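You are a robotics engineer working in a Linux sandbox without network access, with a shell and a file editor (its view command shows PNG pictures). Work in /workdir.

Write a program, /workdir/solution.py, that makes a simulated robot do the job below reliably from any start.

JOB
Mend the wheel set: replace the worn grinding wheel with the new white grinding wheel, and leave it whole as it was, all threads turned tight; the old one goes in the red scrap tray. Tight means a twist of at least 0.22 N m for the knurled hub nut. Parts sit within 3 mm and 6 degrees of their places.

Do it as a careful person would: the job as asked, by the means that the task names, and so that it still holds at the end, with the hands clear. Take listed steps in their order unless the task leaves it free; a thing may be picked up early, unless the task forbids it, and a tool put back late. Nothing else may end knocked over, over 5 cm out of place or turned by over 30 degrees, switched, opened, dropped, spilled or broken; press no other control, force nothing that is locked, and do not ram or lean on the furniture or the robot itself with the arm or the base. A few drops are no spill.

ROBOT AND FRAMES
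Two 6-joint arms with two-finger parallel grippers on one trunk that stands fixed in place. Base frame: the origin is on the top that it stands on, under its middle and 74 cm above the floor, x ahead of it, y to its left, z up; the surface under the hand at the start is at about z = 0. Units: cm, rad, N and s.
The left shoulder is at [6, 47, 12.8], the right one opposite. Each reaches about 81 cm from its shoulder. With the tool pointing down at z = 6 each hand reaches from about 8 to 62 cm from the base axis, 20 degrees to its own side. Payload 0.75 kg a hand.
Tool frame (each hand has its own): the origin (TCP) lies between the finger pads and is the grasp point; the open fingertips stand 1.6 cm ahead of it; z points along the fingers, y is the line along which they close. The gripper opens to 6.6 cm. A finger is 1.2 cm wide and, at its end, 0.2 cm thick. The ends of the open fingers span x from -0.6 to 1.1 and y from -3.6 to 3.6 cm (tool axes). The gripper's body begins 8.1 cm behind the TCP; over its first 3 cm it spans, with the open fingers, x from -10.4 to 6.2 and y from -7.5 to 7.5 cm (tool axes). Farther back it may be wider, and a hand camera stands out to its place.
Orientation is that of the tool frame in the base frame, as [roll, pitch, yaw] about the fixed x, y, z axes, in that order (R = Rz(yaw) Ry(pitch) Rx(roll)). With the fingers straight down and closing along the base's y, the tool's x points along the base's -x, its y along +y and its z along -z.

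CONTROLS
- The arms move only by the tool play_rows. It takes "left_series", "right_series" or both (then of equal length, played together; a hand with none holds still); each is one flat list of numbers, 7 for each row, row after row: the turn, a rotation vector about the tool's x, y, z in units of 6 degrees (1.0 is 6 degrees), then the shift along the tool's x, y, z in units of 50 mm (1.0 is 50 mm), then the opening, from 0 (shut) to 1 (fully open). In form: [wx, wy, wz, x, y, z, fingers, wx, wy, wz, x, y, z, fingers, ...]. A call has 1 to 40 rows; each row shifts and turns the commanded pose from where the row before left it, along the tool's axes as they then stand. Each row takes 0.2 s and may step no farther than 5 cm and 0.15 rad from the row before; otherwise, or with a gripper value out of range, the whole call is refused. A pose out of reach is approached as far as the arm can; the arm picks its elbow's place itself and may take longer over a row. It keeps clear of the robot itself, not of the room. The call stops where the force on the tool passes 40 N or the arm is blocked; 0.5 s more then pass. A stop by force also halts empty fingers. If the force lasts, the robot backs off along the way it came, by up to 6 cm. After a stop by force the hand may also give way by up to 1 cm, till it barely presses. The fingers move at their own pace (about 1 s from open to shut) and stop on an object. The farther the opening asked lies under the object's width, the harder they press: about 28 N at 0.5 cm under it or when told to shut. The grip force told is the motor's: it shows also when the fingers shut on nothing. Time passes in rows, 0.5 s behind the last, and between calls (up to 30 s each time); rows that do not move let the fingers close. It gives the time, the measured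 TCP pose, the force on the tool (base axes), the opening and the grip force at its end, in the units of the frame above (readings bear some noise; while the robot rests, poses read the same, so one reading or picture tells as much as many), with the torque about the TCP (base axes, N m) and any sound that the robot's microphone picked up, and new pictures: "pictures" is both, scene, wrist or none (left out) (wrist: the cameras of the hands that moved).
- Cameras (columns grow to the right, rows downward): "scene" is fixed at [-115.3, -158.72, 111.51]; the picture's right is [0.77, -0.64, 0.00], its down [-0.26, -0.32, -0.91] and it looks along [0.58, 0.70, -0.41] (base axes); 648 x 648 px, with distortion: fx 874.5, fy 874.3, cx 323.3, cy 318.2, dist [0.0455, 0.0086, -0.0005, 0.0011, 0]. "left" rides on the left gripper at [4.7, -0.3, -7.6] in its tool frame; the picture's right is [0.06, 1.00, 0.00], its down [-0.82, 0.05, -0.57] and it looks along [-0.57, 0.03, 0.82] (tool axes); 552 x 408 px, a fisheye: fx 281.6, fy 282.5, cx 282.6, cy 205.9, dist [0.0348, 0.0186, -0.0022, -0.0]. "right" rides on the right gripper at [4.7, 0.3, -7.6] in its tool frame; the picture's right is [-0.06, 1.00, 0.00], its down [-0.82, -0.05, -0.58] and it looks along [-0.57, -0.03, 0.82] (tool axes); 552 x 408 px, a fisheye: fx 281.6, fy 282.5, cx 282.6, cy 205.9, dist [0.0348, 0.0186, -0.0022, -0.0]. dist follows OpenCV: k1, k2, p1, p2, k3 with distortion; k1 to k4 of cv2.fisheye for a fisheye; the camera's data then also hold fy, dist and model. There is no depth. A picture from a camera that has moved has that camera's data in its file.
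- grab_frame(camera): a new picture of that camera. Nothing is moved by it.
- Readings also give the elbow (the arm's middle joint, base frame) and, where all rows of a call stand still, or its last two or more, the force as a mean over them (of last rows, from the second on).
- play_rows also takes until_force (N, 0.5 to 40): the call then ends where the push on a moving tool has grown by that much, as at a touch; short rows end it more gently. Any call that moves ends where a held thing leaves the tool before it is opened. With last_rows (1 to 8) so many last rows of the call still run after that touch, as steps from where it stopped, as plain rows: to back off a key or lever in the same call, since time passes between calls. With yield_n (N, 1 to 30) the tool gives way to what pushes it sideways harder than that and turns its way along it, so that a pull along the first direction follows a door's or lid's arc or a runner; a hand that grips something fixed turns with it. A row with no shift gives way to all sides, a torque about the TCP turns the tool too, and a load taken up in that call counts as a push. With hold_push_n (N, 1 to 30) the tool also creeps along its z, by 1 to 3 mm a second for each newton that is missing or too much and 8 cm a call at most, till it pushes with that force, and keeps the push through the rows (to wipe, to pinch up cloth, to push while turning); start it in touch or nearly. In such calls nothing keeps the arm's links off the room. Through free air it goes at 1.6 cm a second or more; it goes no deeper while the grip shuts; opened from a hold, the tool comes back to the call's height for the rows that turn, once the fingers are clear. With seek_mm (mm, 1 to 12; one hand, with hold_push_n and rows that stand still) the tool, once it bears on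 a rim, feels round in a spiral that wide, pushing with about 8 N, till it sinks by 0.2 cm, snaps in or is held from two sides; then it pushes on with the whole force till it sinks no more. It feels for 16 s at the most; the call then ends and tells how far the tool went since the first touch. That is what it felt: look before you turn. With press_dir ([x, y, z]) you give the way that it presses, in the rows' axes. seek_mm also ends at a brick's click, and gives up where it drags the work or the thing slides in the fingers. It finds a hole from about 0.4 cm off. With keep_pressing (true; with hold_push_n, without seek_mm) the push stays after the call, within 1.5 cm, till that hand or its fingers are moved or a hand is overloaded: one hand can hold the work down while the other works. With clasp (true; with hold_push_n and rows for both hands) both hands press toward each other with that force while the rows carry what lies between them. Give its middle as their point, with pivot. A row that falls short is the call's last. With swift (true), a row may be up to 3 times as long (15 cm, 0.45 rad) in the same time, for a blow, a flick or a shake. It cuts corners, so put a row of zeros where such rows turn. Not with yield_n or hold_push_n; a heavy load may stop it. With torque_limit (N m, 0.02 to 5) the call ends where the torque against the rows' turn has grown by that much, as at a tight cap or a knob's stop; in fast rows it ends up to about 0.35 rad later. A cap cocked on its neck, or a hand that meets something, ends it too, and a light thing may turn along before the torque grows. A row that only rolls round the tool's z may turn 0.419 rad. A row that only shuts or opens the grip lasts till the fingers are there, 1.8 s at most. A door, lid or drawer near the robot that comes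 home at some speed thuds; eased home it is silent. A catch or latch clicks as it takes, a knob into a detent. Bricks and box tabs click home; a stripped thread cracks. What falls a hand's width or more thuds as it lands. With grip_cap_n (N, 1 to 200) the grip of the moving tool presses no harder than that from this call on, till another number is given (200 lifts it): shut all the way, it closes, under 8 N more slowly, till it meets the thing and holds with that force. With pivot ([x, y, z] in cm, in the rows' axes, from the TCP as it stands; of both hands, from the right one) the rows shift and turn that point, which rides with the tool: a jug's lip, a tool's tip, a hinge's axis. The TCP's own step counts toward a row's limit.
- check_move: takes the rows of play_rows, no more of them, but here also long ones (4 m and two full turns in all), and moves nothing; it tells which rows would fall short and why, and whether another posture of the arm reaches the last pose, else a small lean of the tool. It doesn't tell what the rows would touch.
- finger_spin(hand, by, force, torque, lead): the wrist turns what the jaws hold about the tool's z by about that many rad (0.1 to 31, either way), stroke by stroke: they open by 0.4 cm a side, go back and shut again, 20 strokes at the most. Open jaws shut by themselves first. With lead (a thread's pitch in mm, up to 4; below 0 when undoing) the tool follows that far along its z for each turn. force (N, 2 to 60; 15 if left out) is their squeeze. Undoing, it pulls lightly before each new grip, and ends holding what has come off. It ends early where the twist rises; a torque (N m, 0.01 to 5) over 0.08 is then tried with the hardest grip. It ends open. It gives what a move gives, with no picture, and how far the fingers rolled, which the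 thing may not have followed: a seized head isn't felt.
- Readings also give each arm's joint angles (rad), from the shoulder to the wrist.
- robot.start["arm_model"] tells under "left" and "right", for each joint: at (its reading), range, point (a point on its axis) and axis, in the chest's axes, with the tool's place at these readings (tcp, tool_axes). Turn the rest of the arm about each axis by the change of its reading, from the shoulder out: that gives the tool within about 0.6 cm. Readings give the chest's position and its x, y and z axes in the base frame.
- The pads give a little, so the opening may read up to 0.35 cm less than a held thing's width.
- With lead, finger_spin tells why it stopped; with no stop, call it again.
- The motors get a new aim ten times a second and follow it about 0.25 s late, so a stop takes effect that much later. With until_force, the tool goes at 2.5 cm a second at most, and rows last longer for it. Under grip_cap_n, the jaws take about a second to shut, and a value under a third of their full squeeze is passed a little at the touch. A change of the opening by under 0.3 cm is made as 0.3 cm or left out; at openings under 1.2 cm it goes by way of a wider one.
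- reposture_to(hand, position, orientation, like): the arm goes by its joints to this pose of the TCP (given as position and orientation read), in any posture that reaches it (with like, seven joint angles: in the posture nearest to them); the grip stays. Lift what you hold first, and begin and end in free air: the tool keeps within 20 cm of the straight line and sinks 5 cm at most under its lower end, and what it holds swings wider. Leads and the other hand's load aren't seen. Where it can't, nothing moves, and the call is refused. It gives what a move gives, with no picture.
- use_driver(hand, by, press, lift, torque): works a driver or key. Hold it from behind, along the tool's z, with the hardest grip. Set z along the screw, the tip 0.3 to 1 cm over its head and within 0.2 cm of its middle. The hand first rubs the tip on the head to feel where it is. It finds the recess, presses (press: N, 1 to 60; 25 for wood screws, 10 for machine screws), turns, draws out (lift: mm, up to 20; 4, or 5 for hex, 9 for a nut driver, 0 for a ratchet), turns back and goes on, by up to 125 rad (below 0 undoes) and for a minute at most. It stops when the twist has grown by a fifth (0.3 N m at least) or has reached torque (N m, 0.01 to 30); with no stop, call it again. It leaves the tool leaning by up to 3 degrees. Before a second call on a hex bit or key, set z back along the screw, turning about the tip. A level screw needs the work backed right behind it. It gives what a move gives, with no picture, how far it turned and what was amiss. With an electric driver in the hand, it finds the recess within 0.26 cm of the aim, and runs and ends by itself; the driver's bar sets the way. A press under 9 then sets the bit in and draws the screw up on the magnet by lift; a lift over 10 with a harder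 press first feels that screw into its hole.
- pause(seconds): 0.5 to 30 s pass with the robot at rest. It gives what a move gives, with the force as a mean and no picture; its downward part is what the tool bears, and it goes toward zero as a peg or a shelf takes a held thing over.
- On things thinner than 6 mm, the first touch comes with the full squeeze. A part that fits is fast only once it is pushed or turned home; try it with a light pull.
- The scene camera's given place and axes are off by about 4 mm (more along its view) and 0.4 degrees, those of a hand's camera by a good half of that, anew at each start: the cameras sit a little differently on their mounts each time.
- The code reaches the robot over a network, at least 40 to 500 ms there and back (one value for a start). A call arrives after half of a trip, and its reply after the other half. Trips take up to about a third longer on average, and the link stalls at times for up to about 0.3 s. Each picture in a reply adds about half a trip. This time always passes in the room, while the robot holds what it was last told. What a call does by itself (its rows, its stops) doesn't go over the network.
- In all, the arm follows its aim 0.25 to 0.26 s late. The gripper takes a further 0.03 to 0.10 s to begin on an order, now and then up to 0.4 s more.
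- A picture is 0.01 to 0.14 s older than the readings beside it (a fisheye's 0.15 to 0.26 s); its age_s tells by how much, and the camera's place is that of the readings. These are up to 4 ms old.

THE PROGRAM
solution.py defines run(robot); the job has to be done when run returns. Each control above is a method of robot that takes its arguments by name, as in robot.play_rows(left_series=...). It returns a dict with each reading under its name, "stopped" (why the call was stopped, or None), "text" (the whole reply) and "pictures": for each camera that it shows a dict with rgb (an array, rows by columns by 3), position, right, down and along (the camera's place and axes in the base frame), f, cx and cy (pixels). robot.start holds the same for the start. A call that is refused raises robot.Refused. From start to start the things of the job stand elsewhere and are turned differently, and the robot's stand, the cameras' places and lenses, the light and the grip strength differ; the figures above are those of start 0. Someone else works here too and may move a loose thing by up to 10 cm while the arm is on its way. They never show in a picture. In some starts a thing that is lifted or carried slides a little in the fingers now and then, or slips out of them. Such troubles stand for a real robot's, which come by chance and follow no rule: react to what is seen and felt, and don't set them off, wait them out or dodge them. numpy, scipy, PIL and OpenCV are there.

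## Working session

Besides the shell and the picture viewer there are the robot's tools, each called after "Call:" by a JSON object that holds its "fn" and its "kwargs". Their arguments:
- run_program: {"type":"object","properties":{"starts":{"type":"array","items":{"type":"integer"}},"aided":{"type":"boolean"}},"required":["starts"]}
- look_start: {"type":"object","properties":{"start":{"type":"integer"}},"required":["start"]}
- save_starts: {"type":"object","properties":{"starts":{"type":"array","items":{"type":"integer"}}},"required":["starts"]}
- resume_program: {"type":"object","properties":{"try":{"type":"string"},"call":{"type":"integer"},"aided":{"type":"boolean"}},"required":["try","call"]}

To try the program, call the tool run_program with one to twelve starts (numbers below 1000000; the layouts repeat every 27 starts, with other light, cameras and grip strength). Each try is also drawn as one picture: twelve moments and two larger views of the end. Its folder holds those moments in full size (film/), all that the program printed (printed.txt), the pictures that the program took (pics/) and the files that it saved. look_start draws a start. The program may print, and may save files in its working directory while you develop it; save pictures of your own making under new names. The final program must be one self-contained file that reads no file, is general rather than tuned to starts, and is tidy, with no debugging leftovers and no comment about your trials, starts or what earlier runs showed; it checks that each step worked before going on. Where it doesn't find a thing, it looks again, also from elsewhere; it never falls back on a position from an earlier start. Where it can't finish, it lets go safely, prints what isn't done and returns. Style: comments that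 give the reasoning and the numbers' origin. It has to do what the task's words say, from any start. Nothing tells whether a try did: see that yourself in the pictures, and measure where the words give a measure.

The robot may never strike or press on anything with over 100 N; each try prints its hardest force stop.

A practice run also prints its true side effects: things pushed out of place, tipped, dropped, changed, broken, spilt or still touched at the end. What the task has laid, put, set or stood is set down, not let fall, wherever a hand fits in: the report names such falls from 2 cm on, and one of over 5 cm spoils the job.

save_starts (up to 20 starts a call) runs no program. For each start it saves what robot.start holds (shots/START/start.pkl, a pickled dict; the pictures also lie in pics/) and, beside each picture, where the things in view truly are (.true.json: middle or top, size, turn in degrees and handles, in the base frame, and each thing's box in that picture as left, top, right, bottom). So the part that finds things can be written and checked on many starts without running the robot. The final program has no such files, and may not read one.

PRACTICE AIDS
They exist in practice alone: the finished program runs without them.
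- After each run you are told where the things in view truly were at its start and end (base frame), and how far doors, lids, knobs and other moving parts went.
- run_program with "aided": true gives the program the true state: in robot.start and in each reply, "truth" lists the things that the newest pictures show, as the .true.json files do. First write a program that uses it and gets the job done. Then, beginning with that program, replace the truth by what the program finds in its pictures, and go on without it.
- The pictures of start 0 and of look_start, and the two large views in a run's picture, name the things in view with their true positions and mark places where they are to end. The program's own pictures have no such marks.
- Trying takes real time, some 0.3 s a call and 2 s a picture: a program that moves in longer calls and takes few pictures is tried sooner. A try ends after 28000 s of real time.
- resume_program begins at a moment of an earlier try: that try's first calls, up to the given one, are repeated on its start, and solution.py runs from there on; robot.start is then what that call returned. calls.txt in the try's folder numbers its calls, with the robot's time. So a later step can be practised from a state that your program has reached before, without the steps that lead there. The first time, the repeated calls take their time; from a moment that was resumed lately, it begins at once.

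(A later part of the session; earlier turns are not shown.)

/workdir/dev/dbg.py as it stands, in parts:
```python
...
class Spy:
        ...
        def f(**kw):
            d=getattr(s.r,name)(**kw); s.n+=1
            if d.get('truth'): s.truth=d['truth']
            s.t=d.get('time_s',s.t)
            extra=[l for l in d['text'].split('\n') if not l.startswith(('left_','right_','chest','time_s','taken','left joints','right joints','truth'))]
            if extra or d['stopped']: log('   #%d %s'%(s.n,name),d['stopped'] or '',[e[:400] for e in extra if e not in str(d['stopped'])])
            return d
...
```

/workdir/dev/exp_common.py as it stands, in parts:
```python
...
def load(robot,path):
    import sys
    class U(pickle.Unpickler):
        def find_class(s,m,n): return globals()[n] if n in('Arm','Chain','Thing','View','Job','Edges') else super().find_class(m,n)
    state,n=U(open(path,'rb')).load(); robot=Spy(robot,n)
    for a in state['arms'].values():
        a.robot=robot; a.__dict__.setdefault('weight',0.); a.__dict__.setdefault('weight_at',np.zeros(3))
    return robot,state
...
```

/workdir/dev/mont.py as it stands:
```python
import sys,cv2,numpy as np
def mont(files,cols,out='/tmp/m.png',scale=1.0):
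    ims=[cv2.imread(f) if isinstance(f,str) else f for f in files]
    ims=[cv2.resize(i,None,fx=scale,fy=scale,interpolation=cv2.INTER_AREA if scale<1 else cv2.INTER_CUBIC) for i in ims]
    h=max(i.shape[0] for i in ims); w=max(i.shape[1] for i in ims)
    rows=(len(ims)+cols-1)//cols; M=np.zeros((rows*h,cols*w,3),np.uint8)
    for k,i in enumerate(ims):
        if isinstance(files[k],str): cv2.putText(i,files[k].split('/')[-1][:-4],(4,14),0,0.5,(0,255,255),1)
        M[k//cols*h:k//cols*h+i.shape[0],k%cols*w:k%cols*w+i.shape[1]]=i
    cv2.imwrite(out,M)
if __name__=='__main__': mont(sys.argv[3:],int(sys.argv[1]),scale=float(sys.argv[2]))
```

```bash
cd /workdir; python3 dev/mont.py 3 0.95 shots/0/pics/000_scene.png shots/0/pics/000_left.png shots/0/pics/000_right.png shots/3/pics/000_scene.png shots/3/pics/000_left.png shots/3/pics/000_right.png; cp /tmp/m.png /tmp/m1.png; python3 dev/mont.py 4 0.8 $(ls runs/006_start4/pics/*left.png | head -8)  $(ls runs/006_start4/pics/*right.png | head -8); ls runs/006_start4 runs/006_start4/pics runs/009_start2/pics | head -120
```

```text
runs/006_start4:
calls.txt
film
film.png
fit.pkl
log.pkl
pics
printed.txt
solution.py

runs/006_start4/pics:
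000_left.json
000_left.png
000_right.json
000_right.png
000_scene.json
000_scene.png
005_left.json
005_left.png
008_left.json
008_left.png
012_left.json
012_left.png
015_left.json
015_left.png
019_left.json
019_left.png
022_left.json
022_left.png
026_left.json
026_left.png
029_left.json
029_left.png
033_left.json
033_left.png
036_left.json
036_left.png
040_left.json
040_left.png
043_left.json
043_left.png
047_left.json
047_left.png
050_left.json
050_left.png
053_left.json
053_left.png
057_left.json
057_left.png
060_left.json
060_left.png
064_left.json
064_left.png
068_left.json
068_left.png
071_left.json
071_left.png
075_left.json
075_left.png
078_left.json
078_left.png
082_left.json
082_left.png
085_left.json
085_left.png
089_left.json
089_left.png
092_left.json
092_left.png
130_right.json
130_right.png
134_right.json
134_right.png
137_right.json
137_right.png
140_right.json
140_right.png
144_right.json
144_right.png
147_right.json
147_right.png
151_right.json
151_right.png
154_right.json
154_right.png
157_right.json
157_right.png
161_right.json
161_right.png
164_right.json
164_right.png
168_right.json
168_right.png
171_right.json
171_right.png
174_right.json
174_right.png
178_right.json
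178_right.png
181_right.json
181_right.png
184_right.json
184_right.png
188_right.json
188_right.png
191_right.json
191_right.png
194_right.json
194_right.png
198_right.json
198_right.png
201_right.json
201_right.png
204_right.json
204_right.png
207_right.json
207_right.png
211_right.json
211_right.png
214_right.json
```

View /tmp/m1.png

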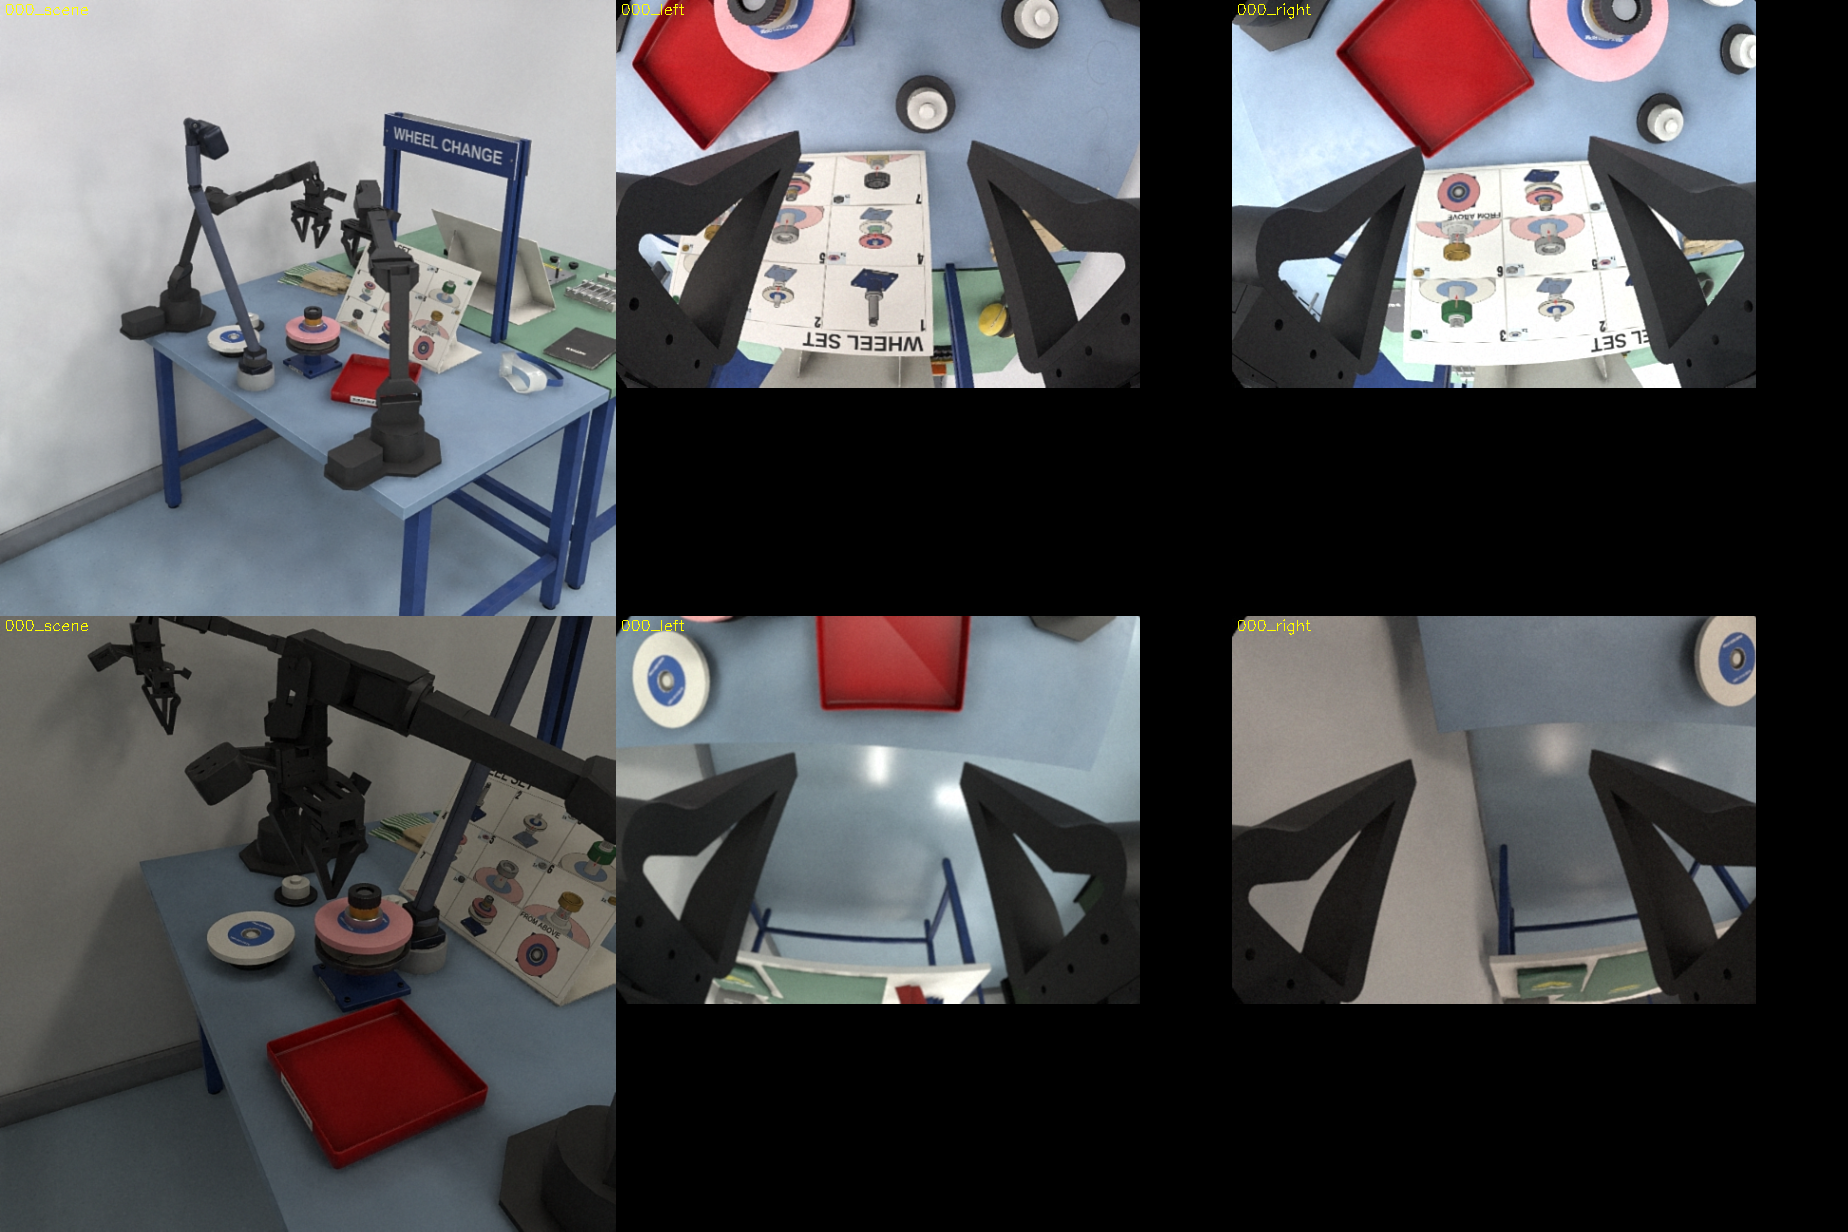

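View /tmp/m.png

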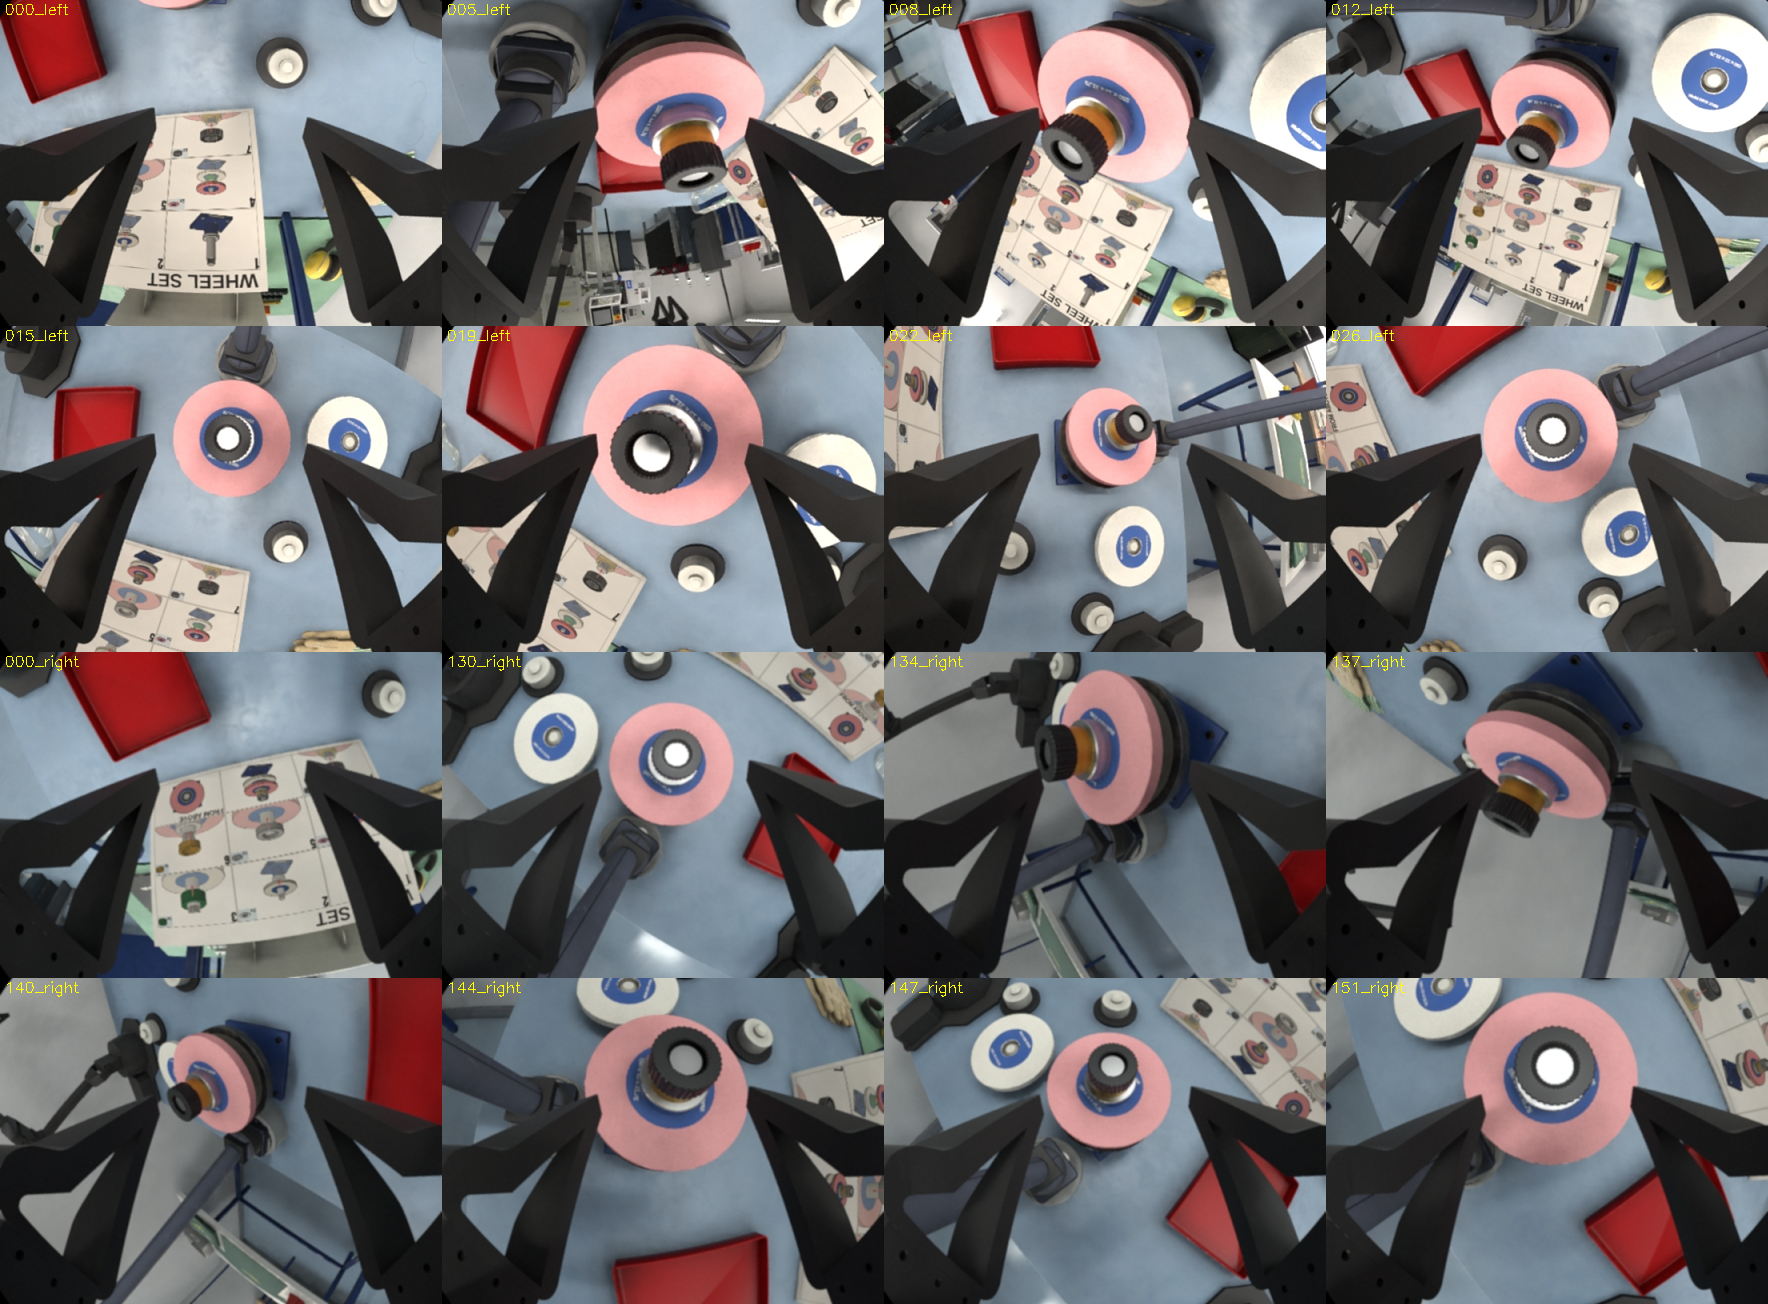

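```bash
cd /workdir; for r in 015 017 018 020 021; do echo $r $(ls runs/${r}_start2/pics/*.png | grep -v scene | xargs -n1 basename); done; head -60 runs/009_start2/calls.txt | cut -c1-150; python3 - <<'E'
import pickle
for s in range(27):
    d=pickle.load(open(f'shots/{s}/start.pkl','rb')); print(s,d['left_position'],d['right_position'],d['left_orientation'][2],d['right_orientation'][2])
print(d['arm_model']['left']['range'])
E
```

```text
015 160_left.png 211_left.png 220_left.png 224_right.png 228_left.png 230_right.png 242_left.png 244_right.png
017 261_right.png 300_right.png 308_right.png 318_right.png 322_right.png
018 340_left.png 346_left.png 363_right.png 371_right.png 395_right.png 399_right.png 410_right.png
020 427_left.png 438_left.png 440_right.png
021 483_left.png 503_left.png 514_left.png 516_right.png 553_left.png 582_left.png 608_left.png 621_left.png
1 1.9 s reposture_to
2 3.2 s pause
3 3.5 s grab_frame
4 6.5 s reposture_to
5 7.8 s pause
6 8.1 s grab_frame
7 11.6 s reposture_to
8 13.0 s pause
9 13.3 s grab_frame
10 17.4 s reposture_to
11 18.8 s pause
12 19.1 s grab_frame
13 23.4 s reposture_to
14 24.7 s pause
15 25.0 s grab_frame
16 27.7 s reposture_to
17 29.0 s pause
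18 29.4 s grab_frame
19 32.0 s reposture_to
20 34.0 s reposture_to
21 35.3 s pause
22 35.6 s grab_frame
23 38.4 s reposture_to
24 39.7 s pause
25 40.1 s grab_frame
26 43.5 s reposture_to
27 44.8 s pause
28 45.2 s grab_frame
29 49.2 s reposture_to
30 50.5 s pause
31 50.9 s grab_frame
32 55.1 s reposture_to
33 56.5 s pause
34 56.8 s grab_frame
35 59.5 s reposture_to
36 60.9 s pause
37 61.2 s grab_frame
38 64.1 s reposture_to
39 67.7 s reposture_to
40 68.9 s play_rows
41 70.2 s play_rows
42 71.4 s play_rows
43 72.7 s play_rows
44 74.0 s pause
45 74.3 s grab_frame
46 76.3 s play_rows
47 77.5 s play_rows
48 78.9 s pause
49 79.2 s grab_frame
50 81.0 s play_rows
51 82.3 s pause
52 82.6 s grab_frame
53 83.1 s grab_frame
54 160.9 s finger_spin
55 161.2 s grab_frame
56 238.6 s finger_spin
57 238.9 s grab_frame
58 240.4 s pause
59 240.7 s grab_frame
0 [27.42, 9.7, 32.16] [25.87, -13.17, 32.22] 3.141 -3.141
1 [29.92, 19.07, 32.26] [28.08, -7.43, 32.12] -3.142 3.141
2 [29.55, 19.62, 32.26] [27.83, -8.44, 32.14] 3.142 -3.14
3 [28.41, 21.15, 32.25] [30.02, -47.01, 32.62] 3.142 -3.138
4 [27.27, 9.96, 32.16] [27.34, -9.68, 32.13] 3.141 -3.14
5 [27.88, 21.9, 32.32] [30.07, -46.98, 32.59] 3.142 -3.138
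6 [27.17, 22.79, 32.33] [30.03, -46.98, 32.65] -3.142 3.14
7 [30.22, 18.59, 32.29] [30.05, -47.04, 32.61] -3.141 -3.14
8 [28.14, 21.57, 32.26] [30.03, -47.02, 32.64] 3.142 3.14
9 [25.76, 13.4, 32.24] [26.53, -11.81, 32.22] 3.14 -3.14
10 [28.85, 20.52, 32.29] [28.04, -7.48, 32.15] 3.141 -3.14
11 [28.44, 21.22, 32.3] [30.06, -47.03, 32.64] 3.14 -3.14
12 [27.79, 21.96, 32.24] [30.07, -47.0, 32.61] 3.14 -3.138
13 [25.99, 12.99, 32.2] [30.05, -46.97, 32.62] -3.142 3.14
14 [31.0, 28.17, 32.35] [30.04, -46.99, 32.62] 3.14 -3.138
15 [26.13, 12.68, 32.19] [30.02, -46.98, 32.56] 3.141 3.14
16 [25.71, 13.51, 32.28] [30.06, -46.98, 32.58] 3.14 3.14
17 [31.4, 27.74, 32.33] [30.05, -47.0, 32.61] 3.142 3.14
18 [27.43, 9.56, 32.2] [26.55, -11.72, 32.16] 3.141 -3.14
19 [29.47, 19.74, 32.27] [30.05, -46.98, 32.62] 3.14 -3.14
20 [27.01, 22.96, 32.35] [30.06, -47.01, 32.63] -3.142 -3.138
21 [27.76, 22.08, 32.27] [30.02, -47.0, 32.61] 3.142 -3.14
22 [28.66, 20.83, 35.33] [30.04, -47.02, 32.59] 3.141 -3.141
23 [25.77, 13.35, 32.22] [27.04, -10.72, 32.12] 3.142 -3.14
24 [27.01, 23.06, 35.04] [30.01, -47.0, 32.6] -3.14 -3.138
25 [27.92, 21.86, 32.29] [30.03, -46.99, 32.64] -3.142 -3.142
26 [28.03, 21.78, 32.25] [27.84, -8.28, 32.18] -3.141 3.141
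[[-3.05433, 3.05433], [-1.81514, 1.22173], [0.0, 0.0], [0.03491, 3.10669], [-3.05433, 3.05433], [-1.8326, 2.19911], [-3.05433, 3.05433]]
```

```bash
cd /workdir; python3 dev/mont.py 4 0.85 $(ls runs/021_start2/pics/*.png runs/020_start2/pics/*.png runs/018_start2/pics/*.png | grep -v scene | grep -v 000_ | head -20)
```

```text
(no output)
```

View /tmp/m.png

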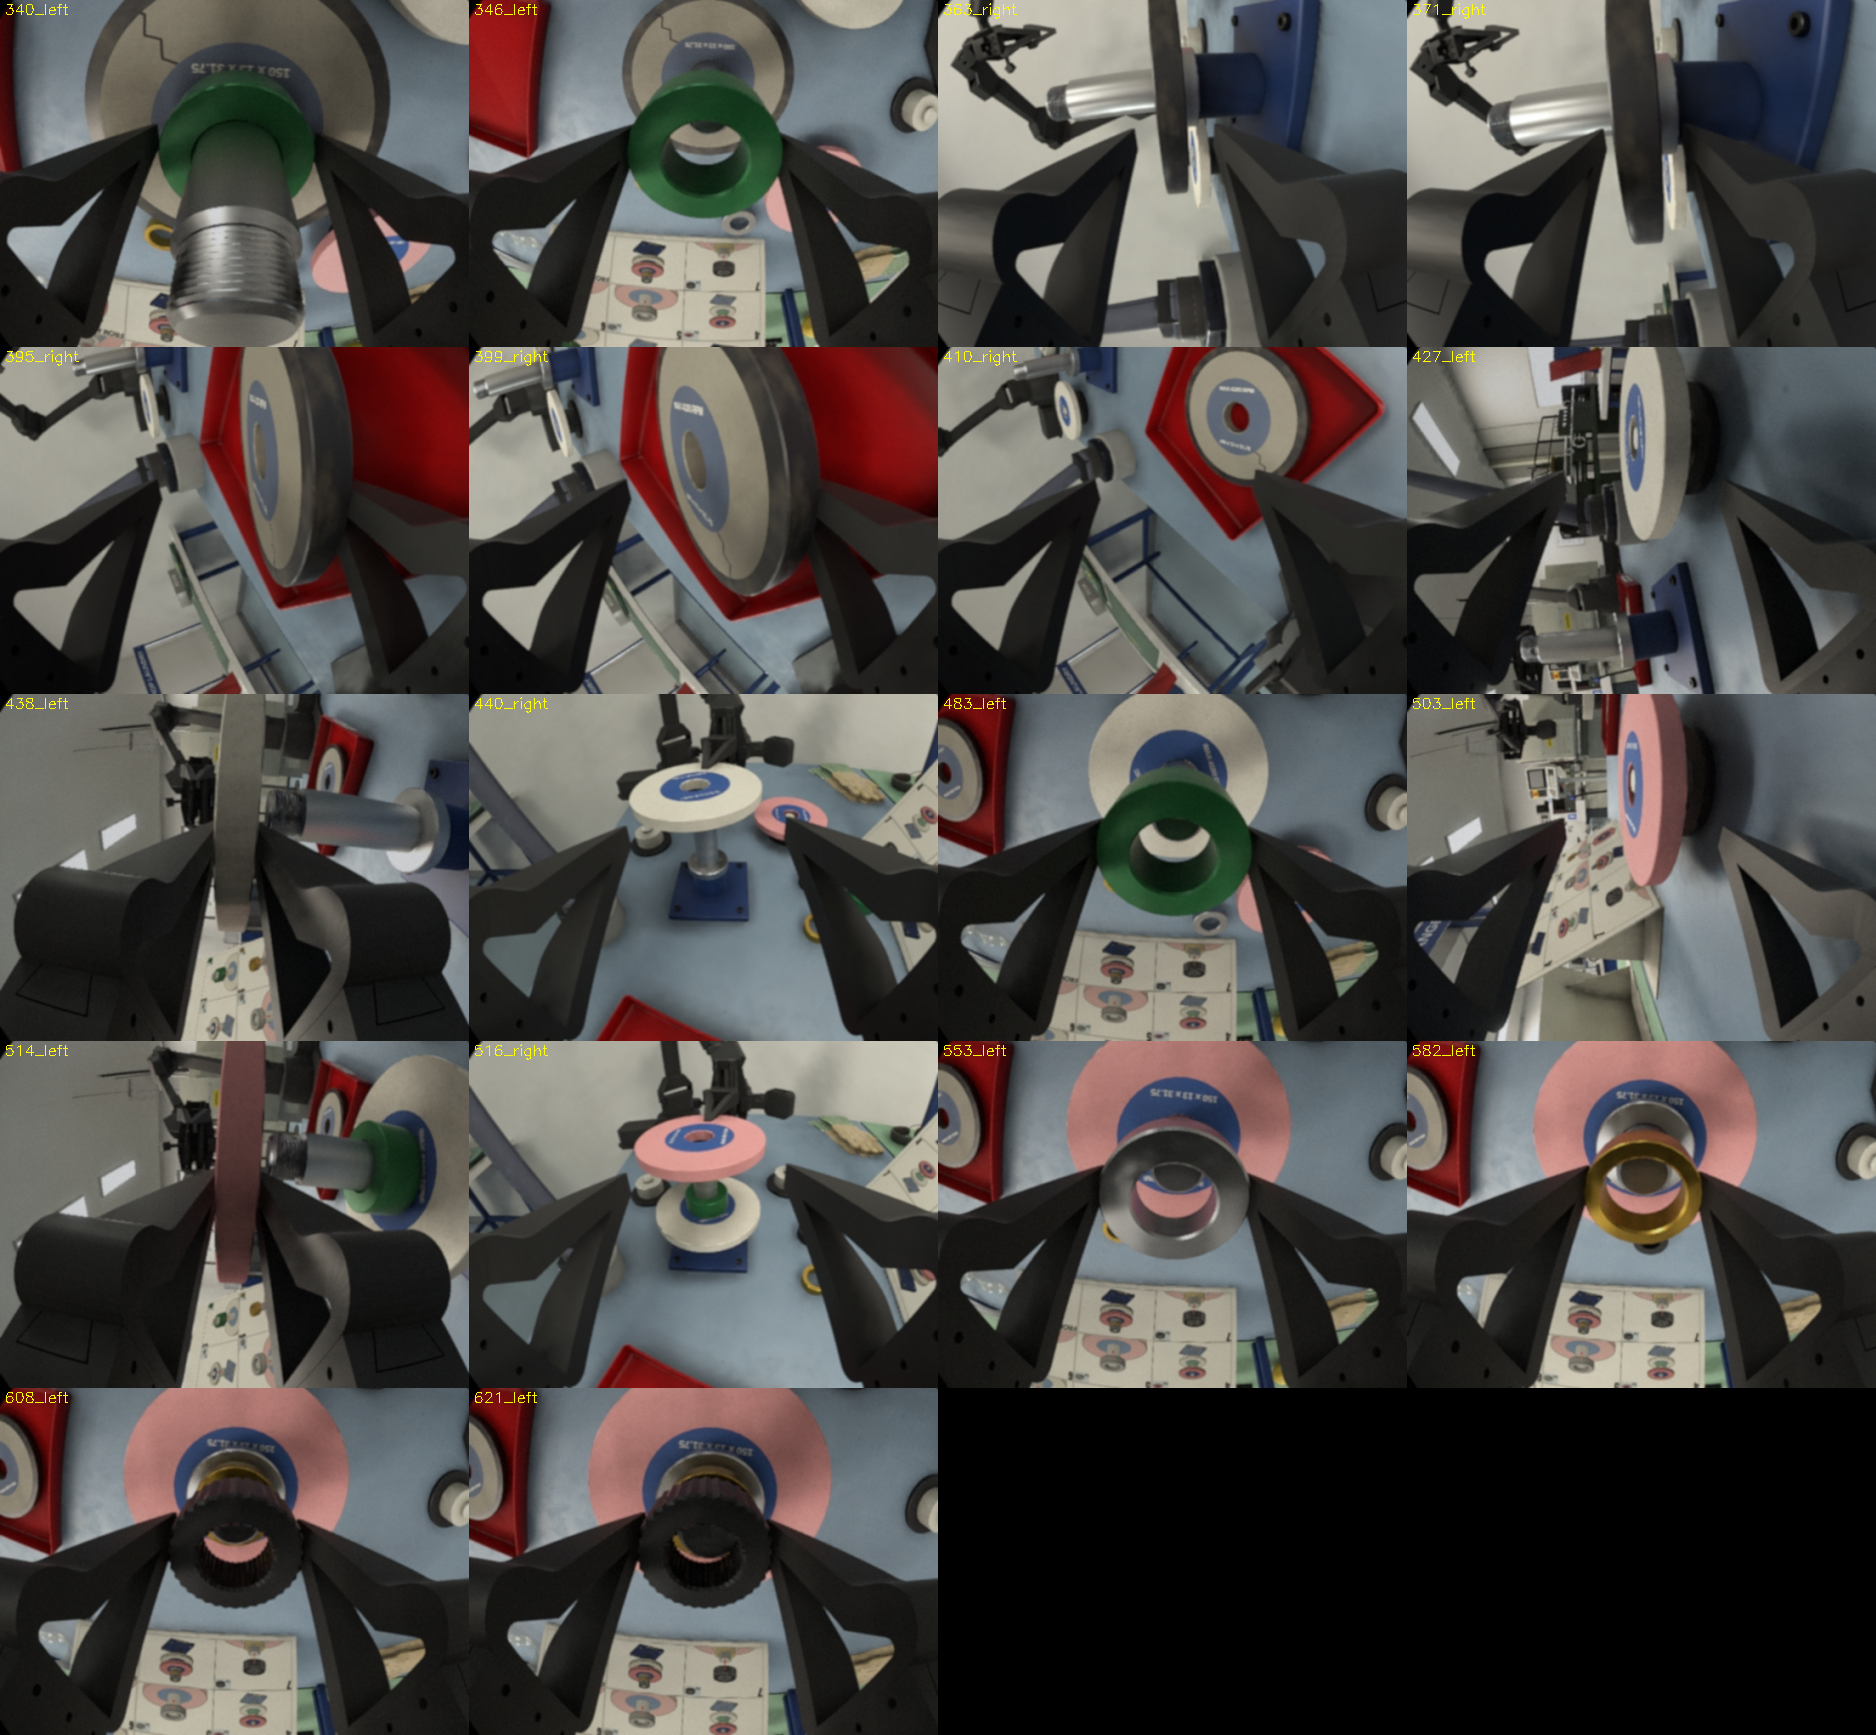

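```bash
cd /workdir; mkdir -p old; cp -r src old/src_a; python3 - <<'E'
import cv2,numpy as np,json
def px(f,pts):
    im=cv2.imread(f)[:,:,::-1].astype(float)
    for n,(u,v) in pts.items(): print(f[-13:],n,im[v-3:v+4,u-3:u+4].mean((0,1)).round())
k=1/0.85
P=lambda x,y,c,r:(int((x-c*469)*k),int((y-r*347)*k))
px('runs/018_start2/pics/410_right.png',dict(tan=P(1290,410,2,1),label=P(1262,410,2,1),bench=P(1350,520,2,1),bench2=P(1130,400,2,1),red=P(1340,410,2,1)))
px('runs/018_start2/pics/346_left.png',dict(tan=P(770,50,1,0),label=P(735,60,1,0),bench=P(840,60,1,0),bench2=P(580,60,1,0),green=P(710,100,1,0),rim=P(790,70,1,0)))
px('runs/021_start2/pics/553_left.png',dict(pink=P(1260,1100,2,3),label=P(1130,1125,2,3),bench=P(1330,1100,2,3),steel=P(1180,1145,2,3),steel2=P(1175,1243,2,3)))
px('runs/021_start2/pics/582_left.png',dict(brass=P(1643,1155,3,3),brass2=P(1643,1232,3,3),bench=P(1800,1100,3,3)))
E
python3 - <<'E'
import json,glob
seen={}
for s in (0,2,4,9,3,1):
  for c in ['scene','left','right']:
    for t in json.load(open(f'/workdir/shots/{s}/pics/000_{c}.true.json'))['things']:
        if 'wheel' not in t['name'] and t['name'] not in('scrap','steel flange','brass thrust collar','knurled hub nut'): seen[(s,t['name'])]=(t.get('centre',t.get('top')),t.get('size'),t.get('yaw'))
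for k,v in seen.items(): print(k,v)
E
cat shots/0/pics/000_left.json
```

```text
410_right.png tan [156. 149. 129.]
410_right.png label [ 96. 106. 120.]
410_right.png bench [41. 38. 38.]
410_right.png bench2 [107. 122. 130.]
410_right.png red [118.  18.  18.]
/346_left.png tan [104.  98.  84.]
/346_left.png label [51. 56. 63.]
/346_left.png bench [110. 122. 129.]
/346_left.png bench2 [127. 137. 144.]
/346_left.png green [23. 60. 31.]
/346_left.png rim [62. 59. 55.]
/553_left.png pink [141.  95.  89.]
/553_left.png label [ 52.  71. 108.]
/553_left.png bench [ 95. 107. 114.]
/553_left.png steel [38. 38. 35.]
/553_left.png steel2 [90. 90. 86.]
/582_left.png brass [58. 44. 16.]
/582_left.png brass2 [98. 75. 27.]
/582_left.png bench [107. 121. 129.]
(0, 'red scrap tray') ([23.5, -22.7, 1.5], [20.0, 22.0, 3.0], -57.0)
(0, 'leaflet') ([50.5, -7.2, 13.3], [42.0, 19.3, 26.5], -89.0)
(2, 'red scrap tray') ([16.5, -24.3, 1.5], [20.0, 22.0, 3.0], -109.0)
(2, 'leaflet') ([56.8, -1.5, 13.3], [42.0, 19.3, 26.5], -91.0)
(4, 'leaflet') ([48.9, -5.3, 13.3], [42.0, 19.3, 26.5], -83.0)
(4, 'red scrap tray') ([22.2, -24.9, 1.5], [20.0, 22.0, 3.0], -78.0)
(9, 'red scrap tray') ([20.5, -19.2, 1.5], [20.0, 22.0, 3.0], -91.0)
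(9, 'leaflet') ([52.1, -5.4, 13.3], [42.0, 19.3, 26.5], -85.0)
(3, 'red scrap tray') ([20.4, 22.1, 1.5], [20.0, 22.0, 3.0], 94.0)
(1, 'red scrap tray') ([23.3, 24.1, 1.5], [20.0, 22.0, 3.0], 102.0)
{"position": [22.73, 9.31, 39.74], "right": [-0.0594, 0.9981, 0.013], "down": [0.8196, 0.0413, 0.5713], "along": [0.5697, 0.0446, -0.8206], "f": 281.6, "cx": 282.6, "cy": 205.9, "fy": 282.5, "dist": [0.0348, 0.0186, -0.0022, -0.0], "model": "fisheye", "age_s": 0.235}
```

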